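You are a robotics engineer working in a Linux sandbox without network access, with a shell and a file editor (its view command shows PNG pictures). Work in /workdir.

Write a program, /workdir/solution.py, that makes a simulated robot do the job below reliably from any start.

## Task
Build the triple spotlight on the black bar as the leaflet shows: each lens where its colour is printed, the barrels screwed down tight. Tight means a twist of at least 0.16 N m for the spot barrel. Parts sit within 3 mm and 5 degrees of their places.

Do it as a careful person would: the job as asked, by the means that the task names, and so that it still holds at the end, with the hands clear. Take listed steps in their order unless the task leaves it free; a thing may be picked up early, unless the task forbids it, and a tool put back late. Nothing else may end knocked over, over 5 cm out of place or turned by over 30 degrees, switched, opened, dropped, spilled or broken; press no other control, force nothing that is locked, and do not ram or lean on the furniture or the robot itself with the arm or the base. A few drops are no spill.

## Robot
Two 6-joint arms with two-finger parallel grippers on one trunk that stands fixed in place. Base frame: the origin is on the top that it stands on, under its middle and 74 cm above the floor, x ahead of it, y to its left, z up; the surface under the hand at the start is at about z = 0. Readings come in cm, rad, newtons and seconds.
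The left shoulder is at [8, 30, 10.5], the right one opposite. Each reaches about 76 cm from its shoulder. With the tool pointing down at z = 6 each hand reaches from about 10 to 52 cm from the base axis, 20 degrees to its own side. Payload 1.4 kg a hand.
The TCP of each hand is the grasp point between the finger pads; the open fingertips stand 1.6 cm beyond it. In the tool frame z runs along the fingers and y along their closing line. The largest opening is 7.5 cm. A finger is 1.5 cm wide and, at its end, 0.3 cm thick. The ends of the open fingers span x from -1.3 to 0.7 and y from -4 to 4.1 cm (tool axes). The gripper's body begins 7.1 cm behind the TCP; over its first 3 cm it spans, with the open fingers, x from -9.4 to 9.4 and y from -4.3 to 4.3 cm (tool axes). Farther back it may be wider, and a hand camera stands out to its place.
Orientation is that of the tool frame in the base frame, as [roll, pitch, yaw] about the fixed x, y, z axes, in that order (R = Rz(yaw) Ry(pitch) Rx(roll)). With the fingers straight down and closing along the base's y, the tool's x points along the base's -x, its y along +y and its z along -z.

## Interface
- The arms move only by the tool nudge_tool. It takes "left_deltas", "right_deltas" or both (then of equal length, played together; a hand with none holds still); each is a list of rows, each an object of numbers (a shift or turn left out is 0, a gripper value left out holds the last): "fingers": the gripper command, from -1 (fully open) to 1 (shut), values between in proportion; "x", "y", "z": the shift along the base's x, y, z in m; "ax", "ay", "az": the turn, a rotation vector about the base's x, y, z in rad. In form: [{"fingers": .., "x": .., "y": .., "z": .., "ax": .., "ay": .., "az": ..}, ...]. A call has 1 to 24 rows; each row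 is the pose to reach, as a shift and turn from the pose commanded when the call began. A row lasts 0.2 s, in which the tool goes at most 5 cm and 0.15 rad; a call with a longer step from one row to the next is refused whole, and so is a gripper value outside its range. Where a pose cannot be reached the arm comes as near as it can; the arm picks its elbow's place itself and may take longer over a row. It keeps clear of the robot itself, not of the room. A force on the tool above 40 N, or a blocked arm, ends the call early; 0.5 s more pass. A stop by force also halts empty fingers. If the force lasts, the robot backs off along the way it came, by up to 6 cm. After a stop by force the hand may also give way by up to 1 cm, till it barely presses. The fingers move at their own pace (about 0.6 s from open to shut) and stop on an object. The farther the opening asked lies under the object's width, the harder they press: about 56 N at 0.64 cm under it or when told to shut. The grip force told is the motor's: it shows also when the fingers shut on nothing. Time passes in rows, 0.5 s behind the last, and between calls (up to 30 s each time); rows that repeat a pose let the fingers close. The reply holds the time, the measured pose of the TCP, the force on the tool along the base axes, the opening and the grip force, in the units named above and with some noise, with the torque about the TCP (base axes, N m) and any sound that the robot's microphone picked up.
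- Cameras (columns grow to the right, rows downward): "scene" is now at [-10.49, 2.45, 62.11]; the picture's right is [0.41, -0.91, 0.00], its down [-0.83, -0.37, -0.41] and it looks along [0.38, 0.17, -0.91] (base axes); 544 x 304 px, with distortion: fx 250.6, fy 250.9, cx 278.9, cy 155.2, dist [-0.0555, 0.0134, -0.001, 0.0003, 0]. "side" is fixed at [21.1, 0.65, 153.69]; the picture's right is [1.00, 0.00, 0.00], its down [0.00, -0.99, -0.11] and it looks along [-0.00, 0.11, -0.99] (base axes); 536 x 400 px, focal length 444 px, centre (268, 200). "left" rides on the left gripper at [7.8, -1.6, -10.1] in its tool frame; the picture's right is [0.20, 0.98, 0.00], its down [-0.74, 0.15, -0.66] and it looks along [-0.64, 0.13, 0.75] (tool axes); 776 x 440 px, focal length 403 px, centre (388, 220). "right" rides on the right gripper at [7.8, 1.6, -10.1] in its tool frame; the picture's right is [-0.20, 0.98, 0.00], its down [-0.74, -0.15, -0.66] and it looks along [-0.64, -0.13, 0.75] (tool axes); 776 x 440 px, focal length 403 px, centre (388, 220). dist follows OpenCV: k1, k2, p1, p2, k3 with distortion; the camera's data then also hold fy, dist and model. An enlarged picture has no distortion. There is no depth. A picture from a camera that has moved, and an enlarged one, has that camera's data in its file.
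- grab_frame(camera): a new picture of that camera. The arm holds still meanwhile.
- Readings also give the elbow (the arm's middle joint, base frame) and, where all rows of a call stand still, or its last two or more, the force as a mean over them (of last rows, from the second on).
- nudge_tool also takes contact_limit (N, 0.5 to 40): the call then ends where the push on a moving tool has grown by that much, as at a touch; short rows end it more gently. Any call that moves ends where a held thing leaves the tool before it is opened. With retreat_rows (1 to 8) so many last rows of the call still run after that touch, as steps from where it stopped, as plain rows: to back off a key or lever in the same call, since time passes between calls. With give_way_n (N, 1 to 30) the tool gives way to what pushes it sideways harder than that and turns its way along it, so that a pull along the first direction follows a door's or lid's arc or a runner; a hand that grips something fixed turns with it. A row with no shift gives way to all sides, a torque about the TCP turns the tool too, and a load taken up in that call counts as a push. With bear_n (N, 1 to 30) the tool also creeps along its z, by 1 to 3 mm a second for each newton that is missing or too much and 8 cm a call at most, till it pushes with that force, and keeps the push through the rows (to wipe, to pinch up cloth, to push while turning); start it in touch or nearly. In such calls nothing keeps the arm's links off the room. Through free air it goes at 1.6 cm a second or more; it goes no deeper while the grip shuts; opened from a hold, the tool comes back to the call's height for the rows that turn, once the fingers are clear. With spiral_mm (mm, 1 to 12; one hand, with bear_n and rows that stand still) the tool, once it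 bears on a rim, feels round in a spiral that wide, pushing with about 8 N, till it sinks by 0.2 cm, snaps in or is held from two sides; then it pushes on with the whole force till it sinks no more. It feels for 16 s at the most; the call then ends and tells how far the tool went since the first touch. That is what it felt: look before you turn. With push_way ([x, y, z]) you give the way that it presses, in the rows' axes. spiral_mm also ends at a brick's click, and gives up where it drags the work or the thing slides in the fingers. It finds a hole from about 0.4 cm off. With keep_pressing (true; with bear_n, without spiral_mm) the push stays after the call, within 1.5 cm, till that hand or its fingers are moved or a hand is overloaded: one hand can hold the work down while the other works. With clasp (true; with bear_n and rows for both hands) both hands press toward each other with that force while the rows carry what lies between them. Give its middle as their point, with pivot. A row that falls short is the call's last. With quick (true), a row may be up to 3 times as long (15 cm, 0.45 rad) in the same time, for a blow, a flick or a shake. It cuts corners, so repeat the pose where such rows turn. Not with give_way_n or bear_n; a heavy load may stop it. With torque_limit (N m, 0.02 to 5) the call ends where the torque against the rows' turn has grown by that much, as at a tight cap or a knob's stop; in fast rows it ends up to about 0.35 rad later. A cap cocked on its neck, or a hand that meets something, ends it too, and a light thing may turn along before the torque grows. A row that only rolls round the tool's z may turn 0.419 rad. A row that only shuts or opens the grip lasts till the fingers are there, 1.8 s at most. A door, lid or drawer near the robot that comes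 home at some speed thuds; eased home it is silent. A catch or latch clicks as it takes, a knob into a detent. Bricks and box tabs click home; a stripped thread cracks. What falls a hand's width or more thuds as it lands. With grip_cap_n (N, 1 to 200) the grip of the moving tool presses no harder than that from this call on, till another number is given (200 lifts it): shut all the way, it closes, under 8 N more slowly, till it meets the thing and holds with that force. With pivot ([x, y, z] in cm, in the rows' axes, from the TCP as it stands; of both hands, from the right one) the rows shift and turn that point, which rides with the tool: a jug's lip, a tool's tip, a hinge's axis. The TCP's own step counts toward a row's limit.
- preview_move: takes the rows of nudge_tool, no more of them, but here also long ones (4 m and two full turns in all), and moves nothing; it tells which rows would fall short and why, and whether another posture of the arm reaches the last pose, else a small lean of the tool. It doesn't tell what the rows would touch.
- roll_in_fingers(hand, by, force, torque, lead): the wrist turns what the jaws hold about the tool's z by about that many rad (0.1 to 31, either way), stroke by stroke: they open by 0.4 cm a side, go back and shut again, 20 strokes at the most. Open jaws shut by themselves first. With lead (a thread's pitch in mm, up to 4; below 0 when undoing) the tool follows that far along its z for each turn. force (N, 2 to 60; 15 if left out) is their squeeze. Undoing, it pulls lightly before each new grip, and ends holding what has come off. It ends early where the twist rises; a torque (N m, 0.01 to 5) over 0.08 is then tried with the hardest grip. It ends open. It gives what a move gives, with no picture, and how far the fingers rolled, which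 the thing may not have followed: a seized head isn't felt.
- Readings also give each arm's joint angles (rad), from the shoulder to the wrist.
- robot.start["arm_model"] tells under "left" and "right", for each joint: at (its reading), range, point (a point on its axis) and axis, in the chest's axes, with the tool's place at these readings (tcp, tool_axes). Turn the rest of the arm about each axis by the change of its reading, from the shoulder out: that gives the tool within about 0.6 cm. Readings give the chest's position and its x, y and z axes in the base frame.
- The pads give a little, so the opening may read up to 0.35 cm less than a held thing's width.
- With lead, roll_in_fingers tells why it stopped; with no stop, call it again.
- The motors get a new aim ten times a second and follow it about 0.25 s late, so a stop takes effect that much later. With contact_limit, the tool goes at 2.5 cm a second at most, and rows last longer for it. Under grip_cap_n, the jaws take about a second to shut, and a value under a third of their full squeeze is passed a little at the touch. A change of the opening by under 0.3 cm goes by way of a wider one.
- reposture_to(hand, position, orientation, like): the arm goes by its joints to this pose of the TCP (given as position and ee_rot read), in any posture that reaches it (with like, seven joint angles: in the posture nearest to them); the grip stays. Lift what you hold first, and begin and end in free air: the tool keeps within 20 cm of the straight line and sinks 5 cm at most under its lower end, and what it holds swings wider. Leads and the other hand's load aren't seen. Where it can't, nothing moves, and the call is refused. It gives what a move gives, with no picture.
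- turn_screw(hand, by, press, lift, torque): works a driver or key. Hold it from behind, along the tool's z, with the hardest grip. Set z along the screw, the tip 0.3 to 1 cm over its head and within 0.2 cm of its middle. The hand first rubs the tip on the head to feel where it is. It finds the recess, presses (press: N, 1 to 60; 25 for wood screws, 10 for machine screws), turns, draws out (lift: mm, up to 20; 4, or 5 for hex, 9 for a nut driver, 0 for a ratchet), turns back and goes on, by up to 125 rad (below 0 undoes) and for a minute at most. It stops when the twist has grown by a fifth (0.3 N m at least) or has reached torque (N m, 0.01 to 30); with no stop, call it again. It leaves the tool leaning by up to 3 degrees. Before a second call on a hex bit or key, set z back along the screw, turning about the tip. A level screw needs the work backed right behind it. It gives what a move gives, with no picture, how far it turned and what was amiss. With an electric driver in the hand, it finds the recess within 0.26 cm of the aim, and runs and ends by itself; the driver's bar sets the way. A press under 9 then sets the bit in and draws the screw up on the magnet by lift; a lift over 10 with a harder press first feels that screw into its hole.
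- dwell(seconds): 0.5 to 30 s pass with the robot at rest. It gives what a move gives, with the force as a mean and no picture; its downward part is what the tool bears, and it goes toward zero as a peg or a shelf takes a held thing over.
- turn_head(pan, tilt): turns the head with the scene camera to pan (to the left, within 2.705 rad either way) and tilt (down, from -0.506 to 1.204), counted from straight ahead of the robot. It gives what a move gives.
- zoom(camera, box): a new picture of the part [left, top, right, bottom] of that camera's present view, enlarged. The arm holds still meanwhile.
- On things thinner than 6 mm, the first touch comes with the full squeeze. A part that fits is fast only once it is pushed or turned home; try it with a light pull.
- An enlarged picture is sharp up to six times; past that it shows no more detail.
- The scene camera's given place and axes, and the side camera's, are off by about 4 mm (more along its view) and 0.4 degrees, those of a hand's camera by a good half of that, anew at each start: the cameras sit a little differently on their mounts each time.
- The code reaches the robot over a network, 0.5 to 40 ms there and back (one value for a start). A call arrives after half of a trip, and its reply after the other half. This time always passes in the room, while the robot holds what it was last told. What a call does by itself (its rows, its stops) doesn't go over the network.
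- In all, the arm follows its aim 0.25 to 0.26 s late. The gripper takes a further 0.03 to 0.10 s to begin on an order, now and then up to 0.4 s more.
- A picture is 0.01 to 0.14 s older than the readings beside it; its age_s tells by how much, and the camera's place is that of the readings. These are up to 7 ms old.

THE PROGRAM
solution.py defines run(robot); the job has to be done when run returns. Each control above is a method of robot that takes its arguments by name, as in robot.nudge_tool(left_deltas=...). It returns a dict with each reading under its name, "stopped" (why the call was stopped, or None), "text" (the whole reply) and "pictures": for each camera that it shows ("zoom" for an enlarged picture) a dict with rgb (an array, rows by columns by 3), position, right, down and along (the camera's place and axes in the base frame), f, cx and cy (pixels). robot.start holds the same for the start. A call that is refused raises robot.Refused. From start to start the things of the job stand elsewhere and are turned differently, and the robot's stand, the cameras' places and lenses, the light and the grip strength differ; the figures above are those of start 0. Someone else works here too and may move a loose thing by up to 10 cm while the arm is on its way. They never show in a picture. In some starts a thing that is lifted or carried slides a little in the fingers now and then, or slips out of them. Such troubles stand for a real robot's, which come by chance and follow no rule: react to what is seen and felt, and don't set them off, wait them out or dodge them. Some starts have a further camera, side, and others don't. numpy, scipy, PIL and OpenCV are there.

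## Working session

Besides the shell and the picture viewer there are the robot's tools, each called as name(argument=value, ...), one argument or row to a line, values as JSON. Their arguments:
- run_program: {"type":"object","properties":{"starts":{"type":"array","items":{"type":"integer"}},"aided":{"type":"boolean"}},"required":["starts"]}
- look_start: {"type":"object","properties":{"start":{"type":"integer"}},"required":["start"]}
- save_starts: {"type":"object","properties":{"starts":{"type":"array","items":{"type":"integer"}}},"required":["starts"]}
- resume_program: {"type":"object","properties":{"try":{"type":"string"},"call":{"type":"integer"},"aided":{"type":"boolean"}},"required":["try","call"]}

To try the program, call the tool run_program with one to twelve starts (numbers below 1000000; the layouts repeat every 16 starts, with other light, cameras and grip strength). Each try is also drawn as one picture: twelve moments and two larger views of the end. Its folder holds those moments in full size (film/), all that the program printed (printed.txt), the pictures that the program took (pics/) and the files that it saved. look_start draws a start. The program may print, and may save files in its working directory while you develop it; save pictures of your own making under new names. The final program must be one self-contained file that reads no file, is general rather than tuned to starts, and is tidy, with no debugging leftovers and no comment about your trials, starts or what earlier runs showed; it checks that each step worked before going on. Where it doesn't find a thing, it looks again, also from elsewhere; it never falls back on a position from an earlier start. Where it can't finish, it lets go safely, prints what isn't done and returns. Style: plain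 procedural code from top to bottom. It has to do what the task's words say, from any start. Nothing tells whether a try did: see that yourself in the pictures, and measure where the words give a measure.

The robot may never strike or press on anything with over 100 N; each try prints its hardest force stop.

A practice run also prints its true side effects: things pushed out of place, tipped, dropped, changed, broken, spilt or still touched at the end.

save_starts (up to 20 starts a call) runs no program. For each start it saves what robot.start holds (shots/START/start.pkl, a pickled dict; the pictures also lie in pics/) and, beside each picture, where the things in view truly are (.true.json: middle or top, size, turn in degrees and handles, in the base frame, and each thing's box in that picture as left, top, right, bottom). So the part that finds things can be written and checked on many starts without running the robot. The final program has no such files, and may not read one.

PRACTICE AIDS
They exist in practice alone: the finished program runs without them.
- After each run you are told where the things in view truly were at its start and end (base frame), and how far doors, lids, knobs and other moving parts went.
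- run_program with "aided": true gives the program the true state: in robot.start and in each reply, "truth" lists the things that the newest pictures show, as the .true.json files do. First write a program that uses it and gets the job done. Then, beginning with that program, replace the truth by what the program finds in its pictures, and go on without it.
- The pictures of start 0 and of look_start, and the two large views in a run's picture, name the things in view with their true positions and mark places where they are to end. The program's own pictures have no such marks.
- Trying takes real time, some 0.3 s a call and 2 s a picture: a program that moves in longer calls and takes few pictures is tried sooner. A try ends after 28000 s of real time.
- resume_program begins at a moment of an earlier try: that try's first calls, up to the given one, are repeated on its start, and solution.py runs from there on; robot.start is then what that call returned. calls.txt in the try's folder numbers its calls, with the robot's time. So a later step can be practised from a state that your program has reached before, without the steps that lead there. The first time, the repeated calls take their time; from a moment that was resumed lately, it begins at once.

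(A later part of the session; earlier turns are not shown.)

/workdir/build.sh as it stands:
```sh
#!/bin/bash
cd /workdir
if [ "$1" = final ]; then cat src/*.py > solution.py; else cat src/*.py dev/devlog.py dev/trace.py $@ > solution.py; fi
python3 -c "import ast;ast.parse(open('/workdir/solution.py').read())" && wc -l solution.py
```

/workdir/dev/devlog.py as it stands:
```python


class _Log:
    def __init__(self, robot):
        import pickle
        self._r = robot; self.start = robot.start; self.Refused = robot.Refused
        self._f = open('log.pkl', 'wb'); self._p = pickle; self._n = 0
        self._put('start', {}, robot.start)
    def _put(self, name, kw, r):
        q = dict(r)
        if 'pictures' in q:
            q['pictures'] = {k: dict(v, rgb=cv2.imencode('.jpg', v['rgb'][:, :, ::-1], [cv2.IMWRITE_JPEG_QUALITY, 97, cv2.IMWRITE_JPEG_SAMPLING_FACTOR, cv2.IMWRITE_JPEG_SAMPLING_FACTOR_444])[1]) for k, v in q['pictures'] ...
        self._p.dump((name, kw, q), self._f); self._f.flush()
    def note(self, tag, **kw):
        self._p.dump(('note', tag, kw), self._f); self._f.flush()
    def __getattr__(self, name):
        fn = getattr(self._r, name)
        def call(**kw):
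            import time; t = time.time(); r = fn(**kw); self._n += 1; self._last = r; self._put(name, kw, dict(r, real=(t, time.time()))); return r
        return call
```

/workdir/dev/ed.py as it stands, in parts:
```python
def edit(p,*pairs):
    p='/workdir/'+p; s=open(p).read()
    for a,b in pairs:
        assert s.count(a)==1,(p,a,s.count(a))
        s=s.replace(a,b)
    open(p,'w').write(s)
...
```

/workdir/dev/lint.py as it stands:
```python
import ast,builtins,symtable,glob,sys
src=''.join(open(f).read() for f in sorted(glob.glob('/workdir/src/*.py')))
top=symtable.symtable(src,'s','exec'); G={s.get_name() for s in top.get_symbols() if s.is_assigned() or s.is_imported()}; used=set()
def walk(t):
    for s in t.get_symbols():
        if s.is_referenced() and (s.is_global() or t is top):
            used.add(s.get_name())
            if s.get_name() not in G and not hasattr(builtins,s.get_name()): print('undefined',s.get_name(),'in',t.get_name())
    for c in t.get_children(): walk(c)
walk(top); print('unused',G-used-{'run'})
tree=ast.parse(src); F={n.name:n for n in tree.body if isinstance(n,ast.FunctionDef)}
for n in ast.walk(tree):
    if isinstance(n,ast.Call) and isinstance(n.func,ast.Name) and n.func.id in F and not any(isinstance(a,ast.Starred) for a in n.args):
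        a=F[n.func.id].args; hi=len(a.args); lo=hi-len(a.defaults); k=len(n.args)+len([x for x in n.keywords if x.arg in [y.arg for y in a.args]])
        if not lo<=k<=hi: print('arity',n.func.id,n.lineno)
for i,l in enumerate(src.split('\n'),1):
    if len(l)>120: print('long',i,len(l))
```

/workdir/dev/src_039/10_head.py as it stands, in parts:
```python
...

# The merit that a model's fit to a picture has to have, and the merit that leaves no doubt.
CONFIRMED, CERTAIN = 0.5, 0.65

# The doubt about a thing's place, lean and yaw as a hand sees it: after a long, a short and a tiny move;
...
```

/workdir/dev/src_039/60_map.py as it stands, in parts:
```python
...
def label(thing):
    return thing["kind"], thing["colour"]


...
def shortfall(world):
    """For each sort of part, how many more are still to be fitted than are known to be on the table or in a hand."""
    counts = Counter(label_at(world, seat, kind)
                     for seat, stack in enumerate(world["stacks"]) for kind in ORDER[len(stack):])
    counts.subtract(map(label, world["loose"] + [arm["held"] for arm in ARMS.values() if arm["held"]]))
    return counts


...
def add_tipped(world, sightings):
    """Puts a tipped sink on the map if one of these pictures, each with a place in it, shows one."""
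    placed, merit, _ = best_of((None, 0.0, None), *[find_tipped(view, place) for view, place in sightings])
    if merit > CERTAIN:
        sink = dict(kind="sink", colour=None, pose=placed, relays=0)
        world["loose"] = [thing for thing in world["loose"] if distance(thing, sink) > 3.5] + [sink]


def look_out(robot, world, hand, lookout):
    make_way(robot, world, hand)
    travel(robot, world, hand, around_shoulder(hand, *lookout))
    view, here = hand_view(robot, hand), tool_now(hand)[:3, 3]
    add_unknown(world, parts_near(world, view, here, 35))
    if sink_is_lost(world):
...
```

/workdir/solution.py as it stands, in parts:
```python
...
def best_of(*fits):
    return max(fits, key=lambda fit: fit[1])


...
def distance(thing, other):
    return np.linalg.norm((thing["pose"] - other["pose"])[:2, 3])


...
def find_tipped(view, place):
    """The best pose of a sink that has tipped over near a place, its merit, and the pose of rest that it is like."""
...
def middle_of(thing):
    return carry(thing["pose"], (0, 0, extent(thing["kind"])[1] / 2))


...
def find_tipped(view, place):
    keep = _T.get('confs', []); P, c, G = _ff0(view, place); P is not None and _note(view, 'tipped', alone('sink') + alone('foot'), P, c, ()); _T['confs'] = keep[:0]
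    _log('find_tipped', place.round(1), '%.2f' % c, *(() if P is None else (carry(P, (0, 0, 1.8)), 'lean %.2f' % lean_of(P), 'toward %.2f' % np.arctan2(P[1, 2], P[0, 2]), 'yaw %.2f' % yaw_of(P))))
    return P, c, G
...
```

View /workdir/runs/039_start328/film.png

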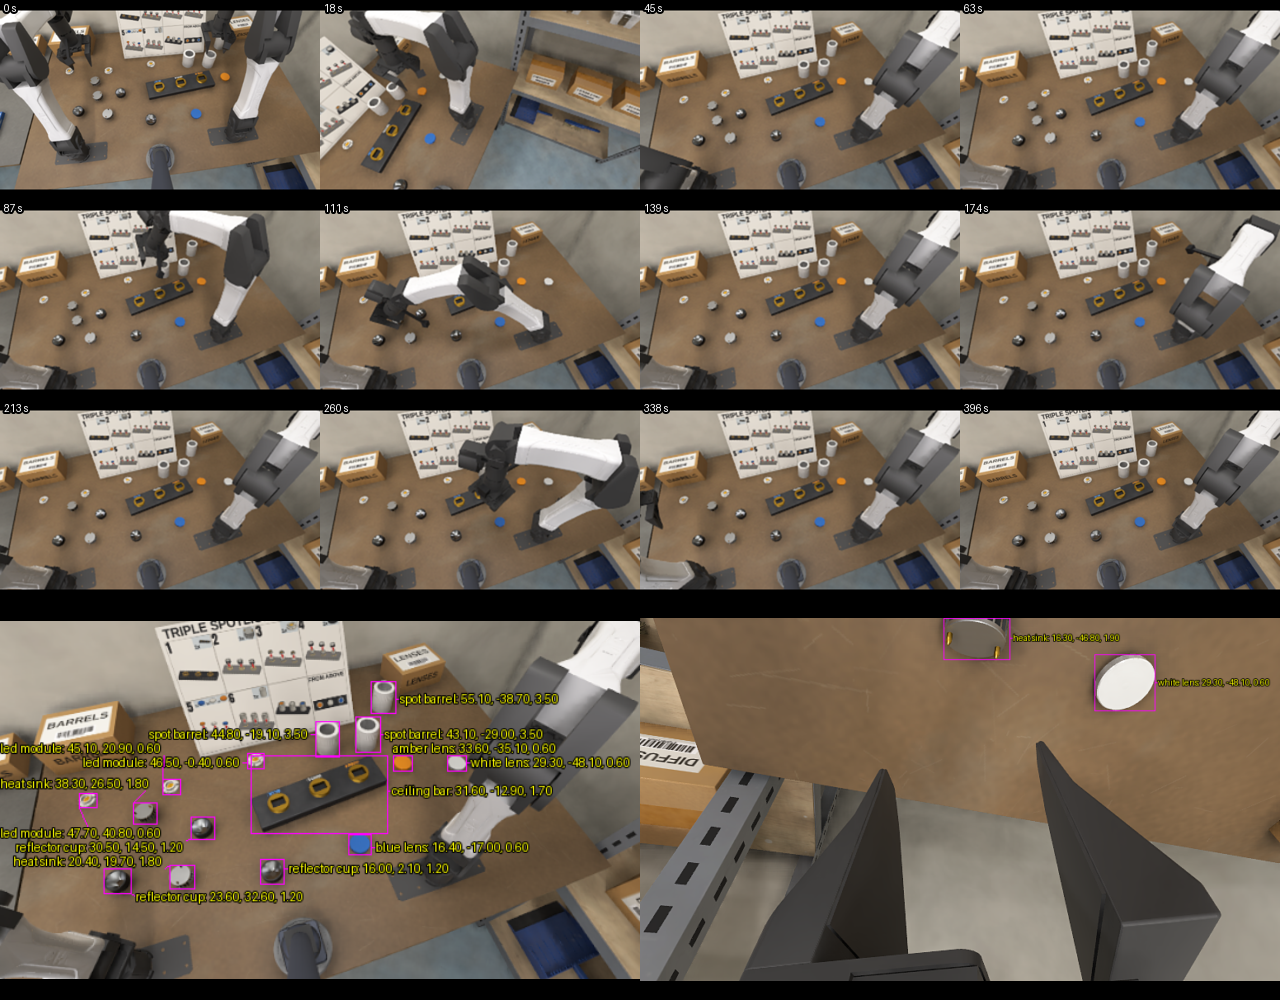

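```bash
cd /workdir/dev; grep -n "def middle_of" -A6 ../src/*.py; grep -n "def best_of" -A4 ../src/*.py; python3 - <<'E'
from ed import *
edit('src/60_map.py',
('''    """Puts a tipped sink on the map if one of these pictures, each with a place in it, shows one."""
    placed, merit, _ = best_of((None, 0.0, None), *[find_tipped(view, place) for view, place in sightings])
    if merit > CERTAIN:
        sink = dict(kind="sink", colour=None, pose=placed, relays=0)
        world["loose"] = [thing for thing in world["loose"] if distance(thing, sink) > 3.5] + [sink]
''','''    """Puts a tipped sink on the map if one of these pictures, each with a place in it, shows one.

    It may take the place of a part of which the map has too many, but of no other.
    """
    fits = [find_tipped(view, place) for view, place in sightings]
    for placed, _, _ in sorted([fit for fit in fits if fit[1] > STRIKING], key=lambda fit: -fit[1]):
        sink = dict(kind="sink", colour=None, pose=placed, relays=0)
        there = [thing for thing in world["loose"] if np.linalg.norm((middle_of(thing) - middle_of(sink))[:2]) < 3.3]
        if all(shortfall(world)[label(thing)] < 0 for thing in there):
            world["loose"] = [thing for thing in world["loose"] if all(thing is not other for other in there)] + [sink]
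            return
'''))
edit('src/10_head.py',
('''# The merit that a model's fit to a picture has to have, and the merit that leaves no doubt.
CONFIRMED, CERTAIN = 0.5, 0.65
''','''# The merit that a model's fit to a picture has to have; the merit that leaves no doubt, and the same
# for the best of a search through many poses.
CONFIRMED, CERTAIN, STRIKING = 0.5, 0.65, 0.71
'''))
E
cd ..; ./build.sh final; python3 dev/lint.py; awk 'length>120' solution.py | wc -l; grep -n -B3 -A1 "^# -----" solution.py | cut -c1-90
```

```text
../src/50_plan.py:9:def middle_of(thing):
../src/50_plan.py-10-    return carry(thing["pose"], (0, 0, extent(thing["kind"])[1] / 2))
../src/50_plan.py-11-
../src/50_plan.py-12-
../src/50_plan.py-13-def is_tipped(thing):
../src/50_plan.py-14-    return lean_of(thing["pose"]) > 0.2
../src/50_plan.py-15-
../src/30_track.py:280:def best_of(*fits):
../src/30_track.py-281-    return max(fits, key=lambda fit: fit[1])
../src/30_track.py-282-
../src/30_track.py-283-
../src/30_track.py-284-def locate(view, group, expected, centre, doubt, blockers=()):
2016 solution.py
unused set()
arity best_of 1714
0
110-ARMS = {}
111-
112-
113:# ---------------------------------------------------------------- geometry
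114-
--
253-    return np.arctan2(offset[1], offset[0])
254-
255-
256:# ---------------------------------------------------------------- edge models and the
257-
--
555-    return fit_edges(view, alone(kind), placed, expected, centre, np.repeat((*doubt[:2
556-
557-
558:# ---------------------------------------------------------------- finding things in a
559-
--
731-    return (ndimage.distance_transform_edt(~bare) - ndimage.distance_transform_edt(bar
732-
733-
734:# ---------------------------------------------------------------- moving
735-
--
918-    """A step did not work; it may be tried again from a fresh look."""
919-
920-
921:# ---------------------------------------------------------------- looking with a hand
922-
--
982-    return merit > 0.6
983-
984-
985:# ---------------------------------------------------------------- choosing grasps and
986-
--
1277-
1278-def make_way(robot, world, hand):
1279-    park(robot, world, HANDS[1 - HANDS.index(hand)])
1280:# ---------------------------------------------------------------- mapping the table
1281-
--
1490-            look_out(robot, world, hand, lookout)
1491-
1492-
1493:# ---------------------------------------------------------------- picking up and set
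1494-
--
1694-    lift(robot, hand, extent(held["kind"])[1] + 1.0)
1695-
1696-
1697:# ---------------------------------------------------------------- fitting a part
1698-
--
1832-    lift(robot, hand, 1.5)
1833-
1834-
1835:# ---------------------------------------------------------------- screwing a barrel 
1836-
--
1900-        raise Setback("a barrel is not down and tight")
1901-
1902-
1903:# ---------------------------------------------------------------- the job
1904-
```

```bash
cd /workdir; printf '\n\n' >> src/50_plan.py; cat src/40_move.py src/50_plan.py
```

```text
# ---------------------------------------------------------------- moving

def take_readings(reply):
    for hand in HANDS:
        angles = np.array(reply[hand + "_joint angles"])[[0, 1, 3, 4, 5, 6]] - [0, 0, 0, 0, np.pi / 2, 0]
        ARMS[hand].update(read=angles * READING_SIGNS[hand], width=reply[hand + "_grip_width"],
                          twist=reply[hand + "_wrist_torque"][2])
    return reply


def camera_pose(picture):
    left, _, right = np.linalg.svd(np.array([picture["right"], picture["down"], picture["along"]]).T)
    return pose(picture["position"], left @ right)


def set_up_arms(robot):
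    """Each arm's record. read: the joints' readings; command: what they were last told; way: how they last turned;
    still: those that the last run-in held; shift and slant: the readings' error; errors: these two as last seen over
    each square of the table; goal: the pose last travelled to; mishaps: the goals at which a step failed.
    """
    for hand in HANDS:
        points = np.array(robot.start["arm_model"][hand]["point"]) + robot.start["chest position"]
        ARMS[hand] = dict(shoulder=np.array([points[0, 0], points[0, 1], points[1, 2]]), shift=np.zeros(3),
                          slant=np.zeros(3), errors={}, way=np.ones(6), fingers=-1.0, held=None, goal=np.eye(4),
                          still=np.zeros(6, bool), mishaps=[], checked=False)
    take_readings(robot.start)
    for hand in HANDS:
        arm, picture = ARMS[hand], robot.start["pictures"][hand]
        arm["command"] = arm["read"].copy()
        arm["drawn mount"] = inverse(tool_now(hand)) @ camera_pose(picture)
        arm["mount"] = arm["drawn mount"].copy()


def lag(way):
    return np.where(way > 0, LAG_RISING, -LAG_FALLING)


def send(robot, hand, commands, **options):
    """Plays joint commands as rows of the tool's pose, splitting those that are too long."""
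    arm = ARMS[hand]
    steps, last = [], arm["command"]
    for command in commands:
        change = inverse(read_pose(hand, last)) @ read_pose(hand, command)
        count = int(max(np.linalg.norm(change[:3, 3]) / 4.5, np.linalg.norm(turn_vector(change)) / 0.135)) + 1
        steps += list(np.linspace(last, command, count + 1)[1:])
        last = command
    for first in range(0, len(steps), 24):
        origin, rows = read_pose(hand, arm["command"]), []
        for command in steps[first:first + 24]:
            tool = read_pose(hand, command)
            values = np.r_[(tool - origin)[:3, 3] / 100, turn_vector(tool @ inverse(origin)), arm["fingers"]]
            rows.append(dict(zip(("x", "y", "z", "ax", "ay", "az", "fingers"), values.tolist())))
        reply = take_readings(robot.nudge_tool(**{hand + "_deltas": rows}, **options))
        arm["command"] = arm["read"].copy() if reply["stopped"] else command
        if reply["stopped"]:
            break
    return reply


def follow(robot, hand, path, free=True, **options):
    """Leads the joints along a path, each command running ahead by the joint's friction.

    In free air, whatever a joint misses at the end corrects the record of its command.
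    """
    arm = ARMS[hand]
    commands, last, run_up = [], arm["read"], np.zeros(6)
    for joints in list(path) + [path[-1]] * 2:
        aim = np.clip(joints, LOW + 0.03, HIGH - 0.03)
        way = np.where(np.abs(aim - last) > 1e-5, np.sign(aim - last), arm["way"])
        run_up = np.where(way == arm["way"], run_up, 0) + np.abs(aim - last)
        commands.append(np.where(run_up > 1e-5, aim + lag(way), arm["command"]))
        arm["way"], last = way, aim
    reply = send(robot, hand, commands, **options)
    if arm["held"] and arm["width"] < arm["held"]["width"] - 1.0:
        kind, arm["held"] = arm["held"]["kind"], None
        raise Setback("a %s slipped out of the %s hand" % (kind, hand))
    if free and reply["stopped"]:
        raise Setback("the %s arm was stopped: %s" % (hand, reply["stopped"]))
    if free:
        miss = arm["read"] - last
        small = np.clip(miss, -0.006, 0.006)
        arm["command"] = arm["command"] + miss - small * np.where(run_up > 0.012, 0.4, 1.0)
    return reply


def nearest_joints(hand, tool, pivot=None):
    """Joints for the pose, leaning the tool outward about the pivot as little as the arm's reach demands."""
    side = turn([0, 0, bearing(hand, tool[:3, 3])]) @ [0, -1.0, 0]
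    for tilt in np.arange(0, 1.0, 0.01):
        joints = joints_for(hand, about(tool[:3, 3] if pivot is None else pivot, turn(side * tilt)) @ tool)
        if joints is not None and min(joints[2] - LOW[2], upper_limits(joints)[3] - joints[3]) > 0.035:
            return joints
    raise Setback("a place is out of the %s arm's reach" % hand)


def straight(hand, start, end, step=2.0):
    twist = turn_vector(end @ inverse(start))
    shift = (end - start)[:3, 3]
    count = int(max(np.linalg.norm(shift) / step, np.linalg.norm(twist) / (0.05 * step))) + 1
    return [nearest_joints(hand, pose(start[:3, 3] + share * shift, turn(share * twist) @ start[:3, :3]))
            for share in np.linspace(0, 1, count + 1)[1:]]


def glide(robot, hand, tool, step=2.0, **options):
    return follow(robot, hand, straight(hand, tool_now(hand), tool, step), **options)


def pinned(hand, joints, fixed, values):
    """Holds some joints at given values. The others keep the TCP, or the part held, in its place.

    Returns the joints and how far the tool leans for it.
    """
    held, tool = ARMS[hand]["held"], read_pose(hand, joints)
    pivot = held["pose"][:3, 3] if held else np.zeros(3)

    def error(trial):
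        change = inverse(tool) @ read_pose(hand, trial)
        return np.r_[carry(change, pivot) - pivot, turn_vector(change)]

    result = np.where(fixed, values, joints)
    jacobian = np.array([error(joints + 1e-4 * step) for step in np.eye(6)[~fixed]]).T / 1e-4
    for _ in range(2):
        result[~fixed] -= np.linalg.lstsq(jacobian, error(result), rcond=None)[0]
    return result, np.linalg.norm(error(result)[3:])


def may_rest(hand, joints, values):
    """Which of the two sticky joints at the shoulder can stay at these values, the others making up for it."""
    return np.array([index < 2 and pinned(hand, joints, np.arange(6) == index, values)[1] < 0.015
                     for index in range(6)])


def run_in(hand, tool, height):
    """A path that ends by coming straight down, each joint either resting or last moving in a known way."""
    arm = ARMS[hand]
    above, final = nearest_joints(hand, raised(tool, height)), nearest_joints(hand, tool)
    arm["still"] = may_rest(hand, above, final)
    resting = arm["still"] & may_rest(hand, final, arm["read"])
    final = pinned(hand, final, resting, arm["read"])[0]
    above = pinned(hand, above, arm["still"], final)[0]
    run_up = (RUN_UP + arm["still"] * [0, 0.02, 0, 0, 0, 0]) * ~resting
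    back = above - np.where(final - above < -1e-4, -run_up, run_up)
    path = straight(hand, tool_now(hand), tool_pose(hand, back))
    path = [pinned(hand, joints, resting, arm["read"])[0] for joints in path]
    return path + list(np.linspace(back, above, 4)) + list(np.linspace(above, final, 5)[1:])


def settle(robot, hand, tool):
    """Comes to rest at a pose in free air. A hand that twice falls short on the same side has met something."""
    last = np.zeros(3)
    for _ in range(3):
        follow(robot, hand, run_in(hand, tool, 0.8))
        miss = (tool_now(hand) - tool)[:3, 3]
        if np.linalg.norm(miss) < 0.7:
            return
        if miss @ last > 0.6:
            break
        last = miss
    raise Setback("the %s hand is held up short of its place" % hand)


def sink_by(robot, hand, depth):
    """Goes on straight down from a run-in, keeping the commands' lead over the joints."""
    arm, tool = ARMS[hand], tool_now(hand)
    path = straight(hand, tool, raised(tool, -depth), 0.25)
    path = [pinned(hand, joints, arm["still"], arm["read"])[0] for joints in path + path[-1:]]
    return send(robot, hand, [joints + arm["command"] - arm["read"] for joints in path])


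def relax(robot, hand):
    """Takes the load off what the hand presses on."""
    send(robot, hand, [ARMS[hand]["read"]] * 2)


def lift(robot, hand, height):
    glide(robot, hand, raised(tool_now(hand), height), 0.8)


def set_opening(robot, hand, width, **options):
    ARMS[hand]["fingers"] = float(np.clip(1 - width / 3.75, -1, 1))
    return send(robot, hand, [ARMS[hand]["command"]] * 3, **options)


class Setback(Exception):
    """A step did not work; it may be tried again from a fresh look."""


# ---------------------------------------------------------------- looking with a hand's camera

def as_view(picture):
    return dict(rgb=picture["rgb"], pose=camera_pose(picture), f=picture["f"],
                centre=np.array([picture["cx"], picture["cy"]]))


def enlarged(robot, camera, middle, half_height):
    """A picture of part of the camera's view, which has no distortion."""
    size = np.array(robot.start["pictures"][camera]["rgb"].shape[1::-1], float)
    half = size / size[1] * np.clip(half_height, size[1] / 12, size[1] / 2)
    middle = np.clip(middle, half, size - half)
    box = np.round(np.r_[middle - half, middle + half]).astype(int).tolist()
    return as_view(robot.zoom(camera=camera, box=box)["pictures"]["zoom"])


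def hand_view(robot, hand, point=None, radius=100.0):
    """A picture from the hand that shows so many cm around the point."""
    arm, whole = ARMS[hand], aim_view(as_view(robot.start["pictures"][hand]), hand)
    point = whole["pose"][:3, 3] + 15 * whole["pose"][:3, 2] if point is None else point
    view = enlarged(robot, hand, project(whole, point), radius * pixels_per_cm(whole, point))
    joints = read_joints(hand, view["pose"] @ inverse(arm["drawn mount"]))
    if joints is not None and np.abs(joints - arm["read"]).max() < 0.05:
        arm["read"] = joints
    return aim_view(view, hand)


def aim_view(view, hand):
    tool = tool_now(hand)
    view.update(pose=tool @ ARMS[hand]["mount"], tool=tool, width=ARMS[hand]["width"])
    return view


def level(hand, view, placed, known, fixed=False):
    """Corrects the arm's readings so that a thing seen has its known lean and height; gives its pose then.

    For a fixed thing, its known place and yaw count as well.
    """
    arm, point = ARMS[hand], tool_now(hand)[:3, 3]
    rotation = turn(unit(lean_vector(placed)) * (lean_of(known) - lean_of(placed)))
    rotation = known[:3, :3] @ placed[:3, :3].T if fixed else rotation
    placed = about(point, rotation) @ placed
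    step = (known - placed)[:3, 3] * (1.0 if fixed else UP)
    slant = turn([0, 0, -bearing(hand, point + step)]) @ turn_vector(rotation @ slant_at(hand, point))
    if np.linalg.norm(slant) > 0.25 or np.linalg.norm(arm["shift"] + step) > 5.0:
        raise Setback("a sighting does not fit the %s arm's readings" % hand)
    arm.update(shift=arm["shift"] + step, slant=slant)
    arm["errors"][square_under(hand)] = arm["shift"], slant
    aim_view(view, hand)
    return pose(step) @ placed


def calibrate_mount(robot, hand):
    """Finds how the camera really sits on the hand from the outline of the open fingers."""
    arm = ARMS[hand]
    tool = tool_now(hand)
    view = hand_view(robot, hand, carry(tool, (0, 0, -1)), 5.0)
    del view["tool"]
    seen, merit = locate(view, alone("fingers"), tool, tool[:3, 3], (0.4, 0.008, 0.008))
    if merit > 0.6:
        arm["mount"] = inverse(seen) @ view["pose"]
    return merit > 0.6


# ---------------------------------------------------------------- choosing grasps and ways that are clear

def extent(kind):
    """A part's radius and height."""
    solids = PARTS[kind]["solids"]
    return solids[0][0], 3.6 if kind == "sink" else solids[-1][2]


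def middle_of(thing):
    return carry(thing["pose"], (0, 0, extent(thing["kind"])[1] / 2))


def is_tipped(thing):
    return lean_of(thing["pose"]) > 0.2


def as_grasped(thing):
    """A part's pose for the grasp. A sink on its side is set down still leaning a little, and drops upright."""
    excess = max(0.0, lean_of(thing["pose"]) - MOST_LEAN)
    return about(middle_of(thing), turn(-excess * unit(lean_vector(thing["pose"])))) @ thing["pose"]


def open_width(kind):
    return min(7.5, 2 * extent(kind)[0] + 2.2)


def hand_points(width):
    """Points on the camera, the gripper's body and the fingers, in the tool frame."""
    points = list(itertools.product((6.2, 7.8, 9.4), (-3.2, -1.6, 0, 1.6, 3.2), (-8.2, -11.5)))
    for z, back in ((-7.1, -9.4), (-9.5, -9.6), (-12.0, -9.0), (-14.5, -8.5), (-17.0, -8.5)):
        body = itertools.product(np.linspace(back, 1.5, 6), np.linspace(-4.3, 4.3, 5))
        points += [(x, y, z) for x, y in body if z == -7.1 or x in (back, 1.5) or abs(y) == 4.3]
    for side in (-1, 1):
        corners = finger_points(width, side)
        for a, b in ((0, 1), (1, 2), (2, 3), (3, 4), (2, 5), (4, 5), (5, 8), (6, 7), (7, 8)):
            points += list(np.linspace(corners[a], corners[b], 5))
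    return np.array(points)


def robot_columns(working):
    """Standing cylinders (x, y, radius, top) for the head's leaning mast, the arms' bases and the idle arm."""
    columns = [(2.0, 0.0, 5.5, 1.5)] + [(1.5 - 0.25 * z, 0.0, 3.2 + z / 20, z + 4.0) for z in range(0, 40, 4)]
    for hand in HANDS:
        x, y, _ = ARMS[hand]["shoulder"]
        columns.append((x, y, 8.2, 9.6 if hand == working else 45.0))
        columns += [(x - 0.5, y + side * 6.2, 6.1, 6.4) for side in (-1, 1)]
    return columns


def columns_of(world, hand, without=None):
    """The same for all that stands on the table, except for one loose thing or one stack."""
    columns = robot_columns(hand)
    for thing in world["loose"]:
        (x, y, z), (radius, height) = middle_of(thing), extent(thing["kind"])
        if is_tipped(thing):
            radius, height = np.hypot(radius, height / 2), 2.2 * radius
        columns += [] if thing is without else [(x, y, radius, z + height / 2)]
    if world["bar"] is not None:
        columns += [(*carry(world["bar"], (x, 0, 0))[:2], 4.6, BAR_TOP) for x in np.linspace(-13, 13, 9)]
        for x, stack in zip(SEATS, world["stacks"]):
            top = PARTS[stack[-1]]["seat"] + extent(stack[-1])[1] if stack else COLLAR_TOP
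            if stack is not without:
                columns.append((*carry(world["bar"], (x, 0, 0))[:2], 2.8 if "barrel" in stack else 2.4, top))
    return np.array(columns)


def clearances(points, columns):
    sideways = np.hypot(points[:, :1] - columns[:, 0], points[:, 1:2] - columns[:, 1]) - columns[:, 2]
    return np.maximum(sideways, points[:, 2:] - columns[:, 3]).min(1)


def gap_to_upper_arm(hand, joints, points):
    offsets = (carry(read_pose(hand, joints), points) - ARMS[hand]["shoulder"]) @ turn([0, 0, joints[0]]) - [2.0, 0, 0]
    along = np.array([np.sin(joints[1]), 0, np.cos(joints[1])])
    return np.linalg.norm(offsets - np.clip(offsets @ along, 0, 26.4)[:, None] * along, axis=1).min() - 4.4


def overhang(world, points):
    return sample(world["overhang"], (points[None, :, :2] - MAP_LOW)[..., ::-1] + 0.5)[0]


def crowding(world, hand, joints, points, columns):
    """How near the hand comes to things: a cost, and the least gap.

    What stands past the bare table is either as high as a carton or higher and leaning back.
    Nothing is known of the room behind the arms, so the elbow is to stay out of it.
    """
    tool, shoulder = tool_pose(hand, joints), ARMS[hand]["shoulder"]
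    elbow = shoulder + turn([0, 0, joints[0]]) @ [2.0 + 26.4 * np.sin(joints[1]), 0, 26.4 * np.cos(joints[1])]
    forearm = np.linspace(elbow, carry(tool, (-4.4, 0, -24.0)), 7)
    wrist = tool @ about(-WRIST_TO_TCP, turn([0, 0, -joints[5]]) @ turn([-joints[4], 0, 0]))
    gap, points = gap_to_upper_arm(hand, joints, points), np.vstack([carry(tool, points), carry(wrist, WRIST_MOTOR)])
    gap = min(gap, clearances(points, columns).min(), clearances(forearm, columns).min() - 4.0)
    beyond = overhang(world, points) + 2.0
    cost = 0.1 * max(0.0, beyond.max()) + 0.5 * max(0.0, (beyond - 0.4 * points[:, 2]).max())
    cost += 1.5 * np.clip(np.minimum(beyond - 0.5, 2 * (11.0 - points[:, 2])).max(), 0, 4)
    cost += 0.5 * max(0.0, shoulder[0] - elbow[0] - 3.0)
    return cost + 1.5 * max(0.0, 1.6 - gap) ** 2, gap


def strain(world, hand, tools, points, columns):
    """What speaks against working at these poses: little room for the joints or around the hand, and mishaps."""
    costs = []
    for tool in tools:
        joints = joints_for(hand, tool)
        if joint_room(joints) < 0.04:
            return np.inf
        cost, gap = crowding(world, hand, joints, points, columns)
        if gap < -1.2:
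            return np.inf
        cost += 10 * max(0.0, 0.3 - gap) + 12 * max(0.0, 0.16 - joint_room(joints))
        costs.append(cost + 2 * max(0.0, 1.0 - joints[2]) + 0.1 * abs(joints[5]))
    return max(costs) + sum(2.5 * np.exp(-2 * ((tools[0] - mishap)[:3, :3] ** 2).sum())
                            for mishap in ARMS[hand]["mishaps"] if np.linalg.norm((tools[0] - mishap)[:2, 3]) < 10)


def grasp_pose(kind, position, heading, tilt, lean=(0, 0, 0)):
    """The tool's pose with the pads' ends on the part's axis and their lowest corner at the part's grip height.

    Where the part leans, the whole grasp leans with it.
    """
    rotation = pointing(heading, tilt)
    across = np.clip(0.05 + 0.6 * tilt, -0.2, 0.3)
    corner = FINGER_INNER[0 if tilt > 0 else 1, 0]
    point = position + UP * (PARTS[kind]["tip"] + (corner - across) * np.sin(tilt))
    return about(position, turn(lean)) @ pose(point - rotation @ [across, 0, 1.48], rotation)


def grasp_costs(world, hand, kind, position, without, rise, lean=(0, 0, 0)):
    """The strain of each tilt and heading at a place and so far above it, for level jaws that clear the table."""
    points, columns = hand_points(open_width(kind)), columns_of(world, hand, without)
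    columns = columns[np.linalg.norm(columns[:, :2] - position[:2], axis=1) < 26]
    columns = np.vstack([columns, robot_columns(hand)[:1]])
    costs = np.full((len(TILTS), len(HEADINGS)), np.inf)
    for (i, tilt), (j, heading) in itertools.product(enumerate(TILTS), enumerate(HEADINGS)):
        tool = grasp_pose(kind, position, heading, tilt, lean)
        if abs(tool[2, 1]) < 0.2 and (carry(tool, points)[:, 2] + 0.1 * points[:, 2]).min() > 0:
            awkward = np.arccos(min(1.0, -tool[2, 2])) + 3 * abs(tool[2, 1])
            costs[i, j] = strain(world, hand, (tool, raised(tool, rise)), points, columns) + awkward
    return costs


def seat_position(world, kind, seat):
    return carry(world["bar"], (SEATS[seat], 0, PARTS[kind]["seat"]))


def seat_costs(world, hand, kind, seat):
    """The same at a seat. Looking along the bar, the camera would see little of it past a barrel."""
    position, rise = seat_position(world, kind, seat), PARTS[kind]["depth"] + 1.2
    blindness = (0.6 if kind == "barrel" else 0.25) * np.cos(HEADINGS - yaw_of(world["bar"])) ** 2
    return grasp_costs(world, hand, kind, position, world["stacks"][seat], rise) + 8 * TILTS[:, None] ** 2 + blindness


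def cheapest(start, end, steps=None):
    """The best grasp for a move: its cost, tilt and the headings at both ends, so many steps apart if given."""
    steps = range(len(HEADINGS)) if steps is None else steps
    costs = np.array([start + np.roll(end, -step, axis=1) for step in steps])
    k, i, j = np.unravel_index(costs.argmin(), costs.shape)
    return dict(cost=costs[k, i, j], tilt=TILTS[i], heading=HEADINGS[j], end_heading=HEADINGS[1] * (j + steps[k]))


def free_spots(world, hands, count=4):
    """Bare places on the table that lie well for these hands."""
    places = level_grid((6, -60), (50, 60), 2.0, 0.0).reshape(-1, 3)
    room = np.minimum(clearances(places, columns_of(world, None)), -overhang(world, places) - 2)
    costs = np.maximum(0, 7.5 - room) ** 2 + np.where(room < 4, np.inf, 0)
    for hand in hands:
        costs += 0.15 * np.maximum(0, np.abs(reach_of(hand, places) - 28) - 8) ** 2
    spots = []
    for index in np.argsort(costs):
        if len(spots) < count and costs[index] < np.inf and all(np.linalg.norm(places[index] - s) > 7 for s in spots):
            spots.append(places[index])
    return spots


def direct_move(world, thing, start, end):
    steps = None
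    if thing["kind"] in KEYED:
        step = int(round((yaw_of(world["bar"]) - yaw_of(thing["pose"])) / HEADINGS[1]))
        steps = (step, step + len(HEADINGS) // 2)
    return cheapest(start, end, steps)


def choose_move(world, things):
    """The next move of one of these things, if any: to a seat, or first to a spot from which it is easier to fit."""
    kind = things[0]["kind"]
    seats = [seat for seat, stack in enumerate(world["stacks"]) if kind not in stack]
    at_seat = {(hand, seat): seat_costs(world, hand, kind, seat) for hand in HANDS for seat in seats}
    moves, at_spot = [], []
    for thing, hand in itertools.product(things, HANDS):
        start = grasp_costs(world, hand, kind, as_grasped(thing)[:3, 3], thing, 2.5, lean_vector(as_grasped(thing)))
        for seat in [seat for seat in seats if thing["colour"] in (None, world["colours"][seat])]:
            move = dict(direct_move(world, thing, start, at_seat[hand, seat]),
                        thing=thing, hand=hand, seat=seat, spot=None)
            if len(world["stacks"][seat]) != ORDER.index(kind) or lean_of(thing["pose"]) > MOST_LEAN:
                move["cost"] = np.inf
            moves.append(move)
            if move["cost"] < 3 or start.min() == np.inf:
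                continue
            at_spot = at_spot or [(spot, {side: grasp_costs(world, side, kind, spot, None, 2.5) for side in HANDS})
                                  for spot in free_spots(world, HANDS) + free_spots(world, [hand], count=1)]
            for spot, costs in at_spot:
                onward = min(cheapest(costs[side], at_seat[side, seat])["cost"] for side in HANDS)
                relay = cheapest(start, costs[hand])
                moves.append({**move, **relay, "spot": spot, "cost": relay["cost"] + onward + 2 + 3 * thing["relays"]})

    def best(thing, seat):
        fitting = [move for move in moves if move["thing"] is thing and move["seat"] == seat]
        return min(fitting, key=lambda move: move["cost"], default=dict(cost=np.inf))

    count = min(len(things), len(seats))
    plans = [[best(thing, seat) for thing, seat in zip(some, order)]
             for some in itertools.combinations(things, count) for order in itertools.permutations(seats, count)]
    plan = min(plans, key=lambda plan: sum(min(move["cost"], 1e3) for move in plan))
    move = min(plan, key=lambda move: move["cost"])
    return move if move["cost"] < np.inf else None


def cruising_height(hand):
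    """The TCP's height at which the hand and its load pass over everything."""
    held = ARMS[hand]["held"]
    return 14.5 + (PARTS[held["kind"]]["tip"] if held else 0)


def aloft(hand, tool, height):
    """Joints for a pose raised to at least this height. Near the arm's base, the gripper's body keeps its distance."""
    for _ in range(3):
        tool = raised(tool, max(0.0, height - tool[2, 3]))
        joints = nearest_joints(hand, tool, carry(tool, (0, 0, -8 if reach_of(hand, tool[:3, 3]) < 24 else 0)))
        tool = tool_pose(hand, joints)
    return joints


def climb(hand, tool):
    """The way from a pose up to cruising height."""
    top = max(tool[2, 3], cruising_height(hand))
    return [aloft(hand, tool, height) for height in np.linspace(tool[2, 3], top, int((top - tool[2, 3]) / 1.5) + 2)]


def swing_over(hand, start, end, radius, roll):
    """A way between two postures at cruising height. The arm is drawn in to swing, and the hand may be rolled."""
    stops, path = [start], []
    for tool in (tool_pose(hand, start), tool_pose(hand, end)):
        inward = turn([0, 0, bearing(hand, tool[:3, 3])]) @ [min(0.0, radius - reach_of(hand, tool[:3, 3])), 0, 0]
        joints = aloft(hand, pose(inward) @ tool, cruising_height(hand))
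        stops.append(joints if roll is None else np.r_[joints[:4], 0.0, roll])
    for first, last in zip(stops, stops[1:] + [end]):
        length = np.linalg.norm((tool_pose(hand, last) - tool_pose(hand, first))[:3, 3])
        for joints in np.linspace(first, last, int(max(length / 3.2, np.abs(last - first).max() / 0.11)) + 2)[1:]:
            path.append(aloft(hand, tool_pose(hand, joints), cruising_height(hand)))
    return path


def travel(robot, world, hand, tool):
    """Rises, swings over on the clearest way and comes down to the pose."""
    up = climb(hand, tool_now(hand))
    expect_error(hand, tool[:3, 3])
    down, ways = climb(hand, tool)[::-1], []
    points, columns = hand_points(7.5), columns_of(world, hand)
    for radius, roll in itertools.product((99, 44, 38, 32, 26, 20, 15), (None, -1.5, 1.5)):
        with contextlib.suppress(Setback):
            ways.append(swing_over(hand, up[-1], down[0], radius, roll))

    def trouble(way):
        return sum(crowding(world, hand, joints, points, columns)[0] ** 2 + (0.02 if joint_room(joints) > 0.02 else 5)
                   for joints in way)

    if not ways:
        raise Setback("there is no way for the %s arm" % hand)
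    ARMS[hand]["goal"] = tool
    follow(robot, hand, up[1:] + min(ways, key=trouble) + down[1:])


def around_shoulder(hand, swing, radius, turned=0.0):
    """A pose at a safe height; the swing and the hand's turn count outward."""
    side = np.sign(ARMS[hand]["shoulder"][1])
    position = ARMS[hand]["shoulder"] * [1, 1, 0] + turn([0, 0, side * swing]) @ [radius, 0, 0]
    return pose(position + UP * max(17.0, cruising_height(hand)), pointing(side * (swing + turned)))


def resting_pose(hand):
    return around_shoulder(hand, 1.05, 19.0)


def is_parked(hand):
    return np.abs(ARMS[hand]["read"] - aloft(hand, resting_pose(hand), 0.0)).max() < 0.15


def park(robot, world, hand):
    if not is_parked(hand):
        travel(robot, world, hand, resting_pose(hand))


def make_way(robot, world, hand):
    park(robot, world, HANDS[1 - HANDS.index(hand)])
```

```bash
cd /workdir; ./build.sh final; python3 dev/lint.py; tail -c 200 solution.py; grep -n -i "truth\|debug\|trace\|open(\|start [0-9]\|imwrite\|pickle" solution.py; rm -rf dev/src_040; cp -r src dev/src_040; cp solution.py dev/solution_final_b.py
```

```text
2018 solution.py
unused set()
arity best_of 1716
d)
        empty_hands(robot, world)
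        withdraw(robot, world)
    except (Setback, robot.Refused) as setback:
        print("The hands could not be cleared, as %s." % setback)
    report(world)
```

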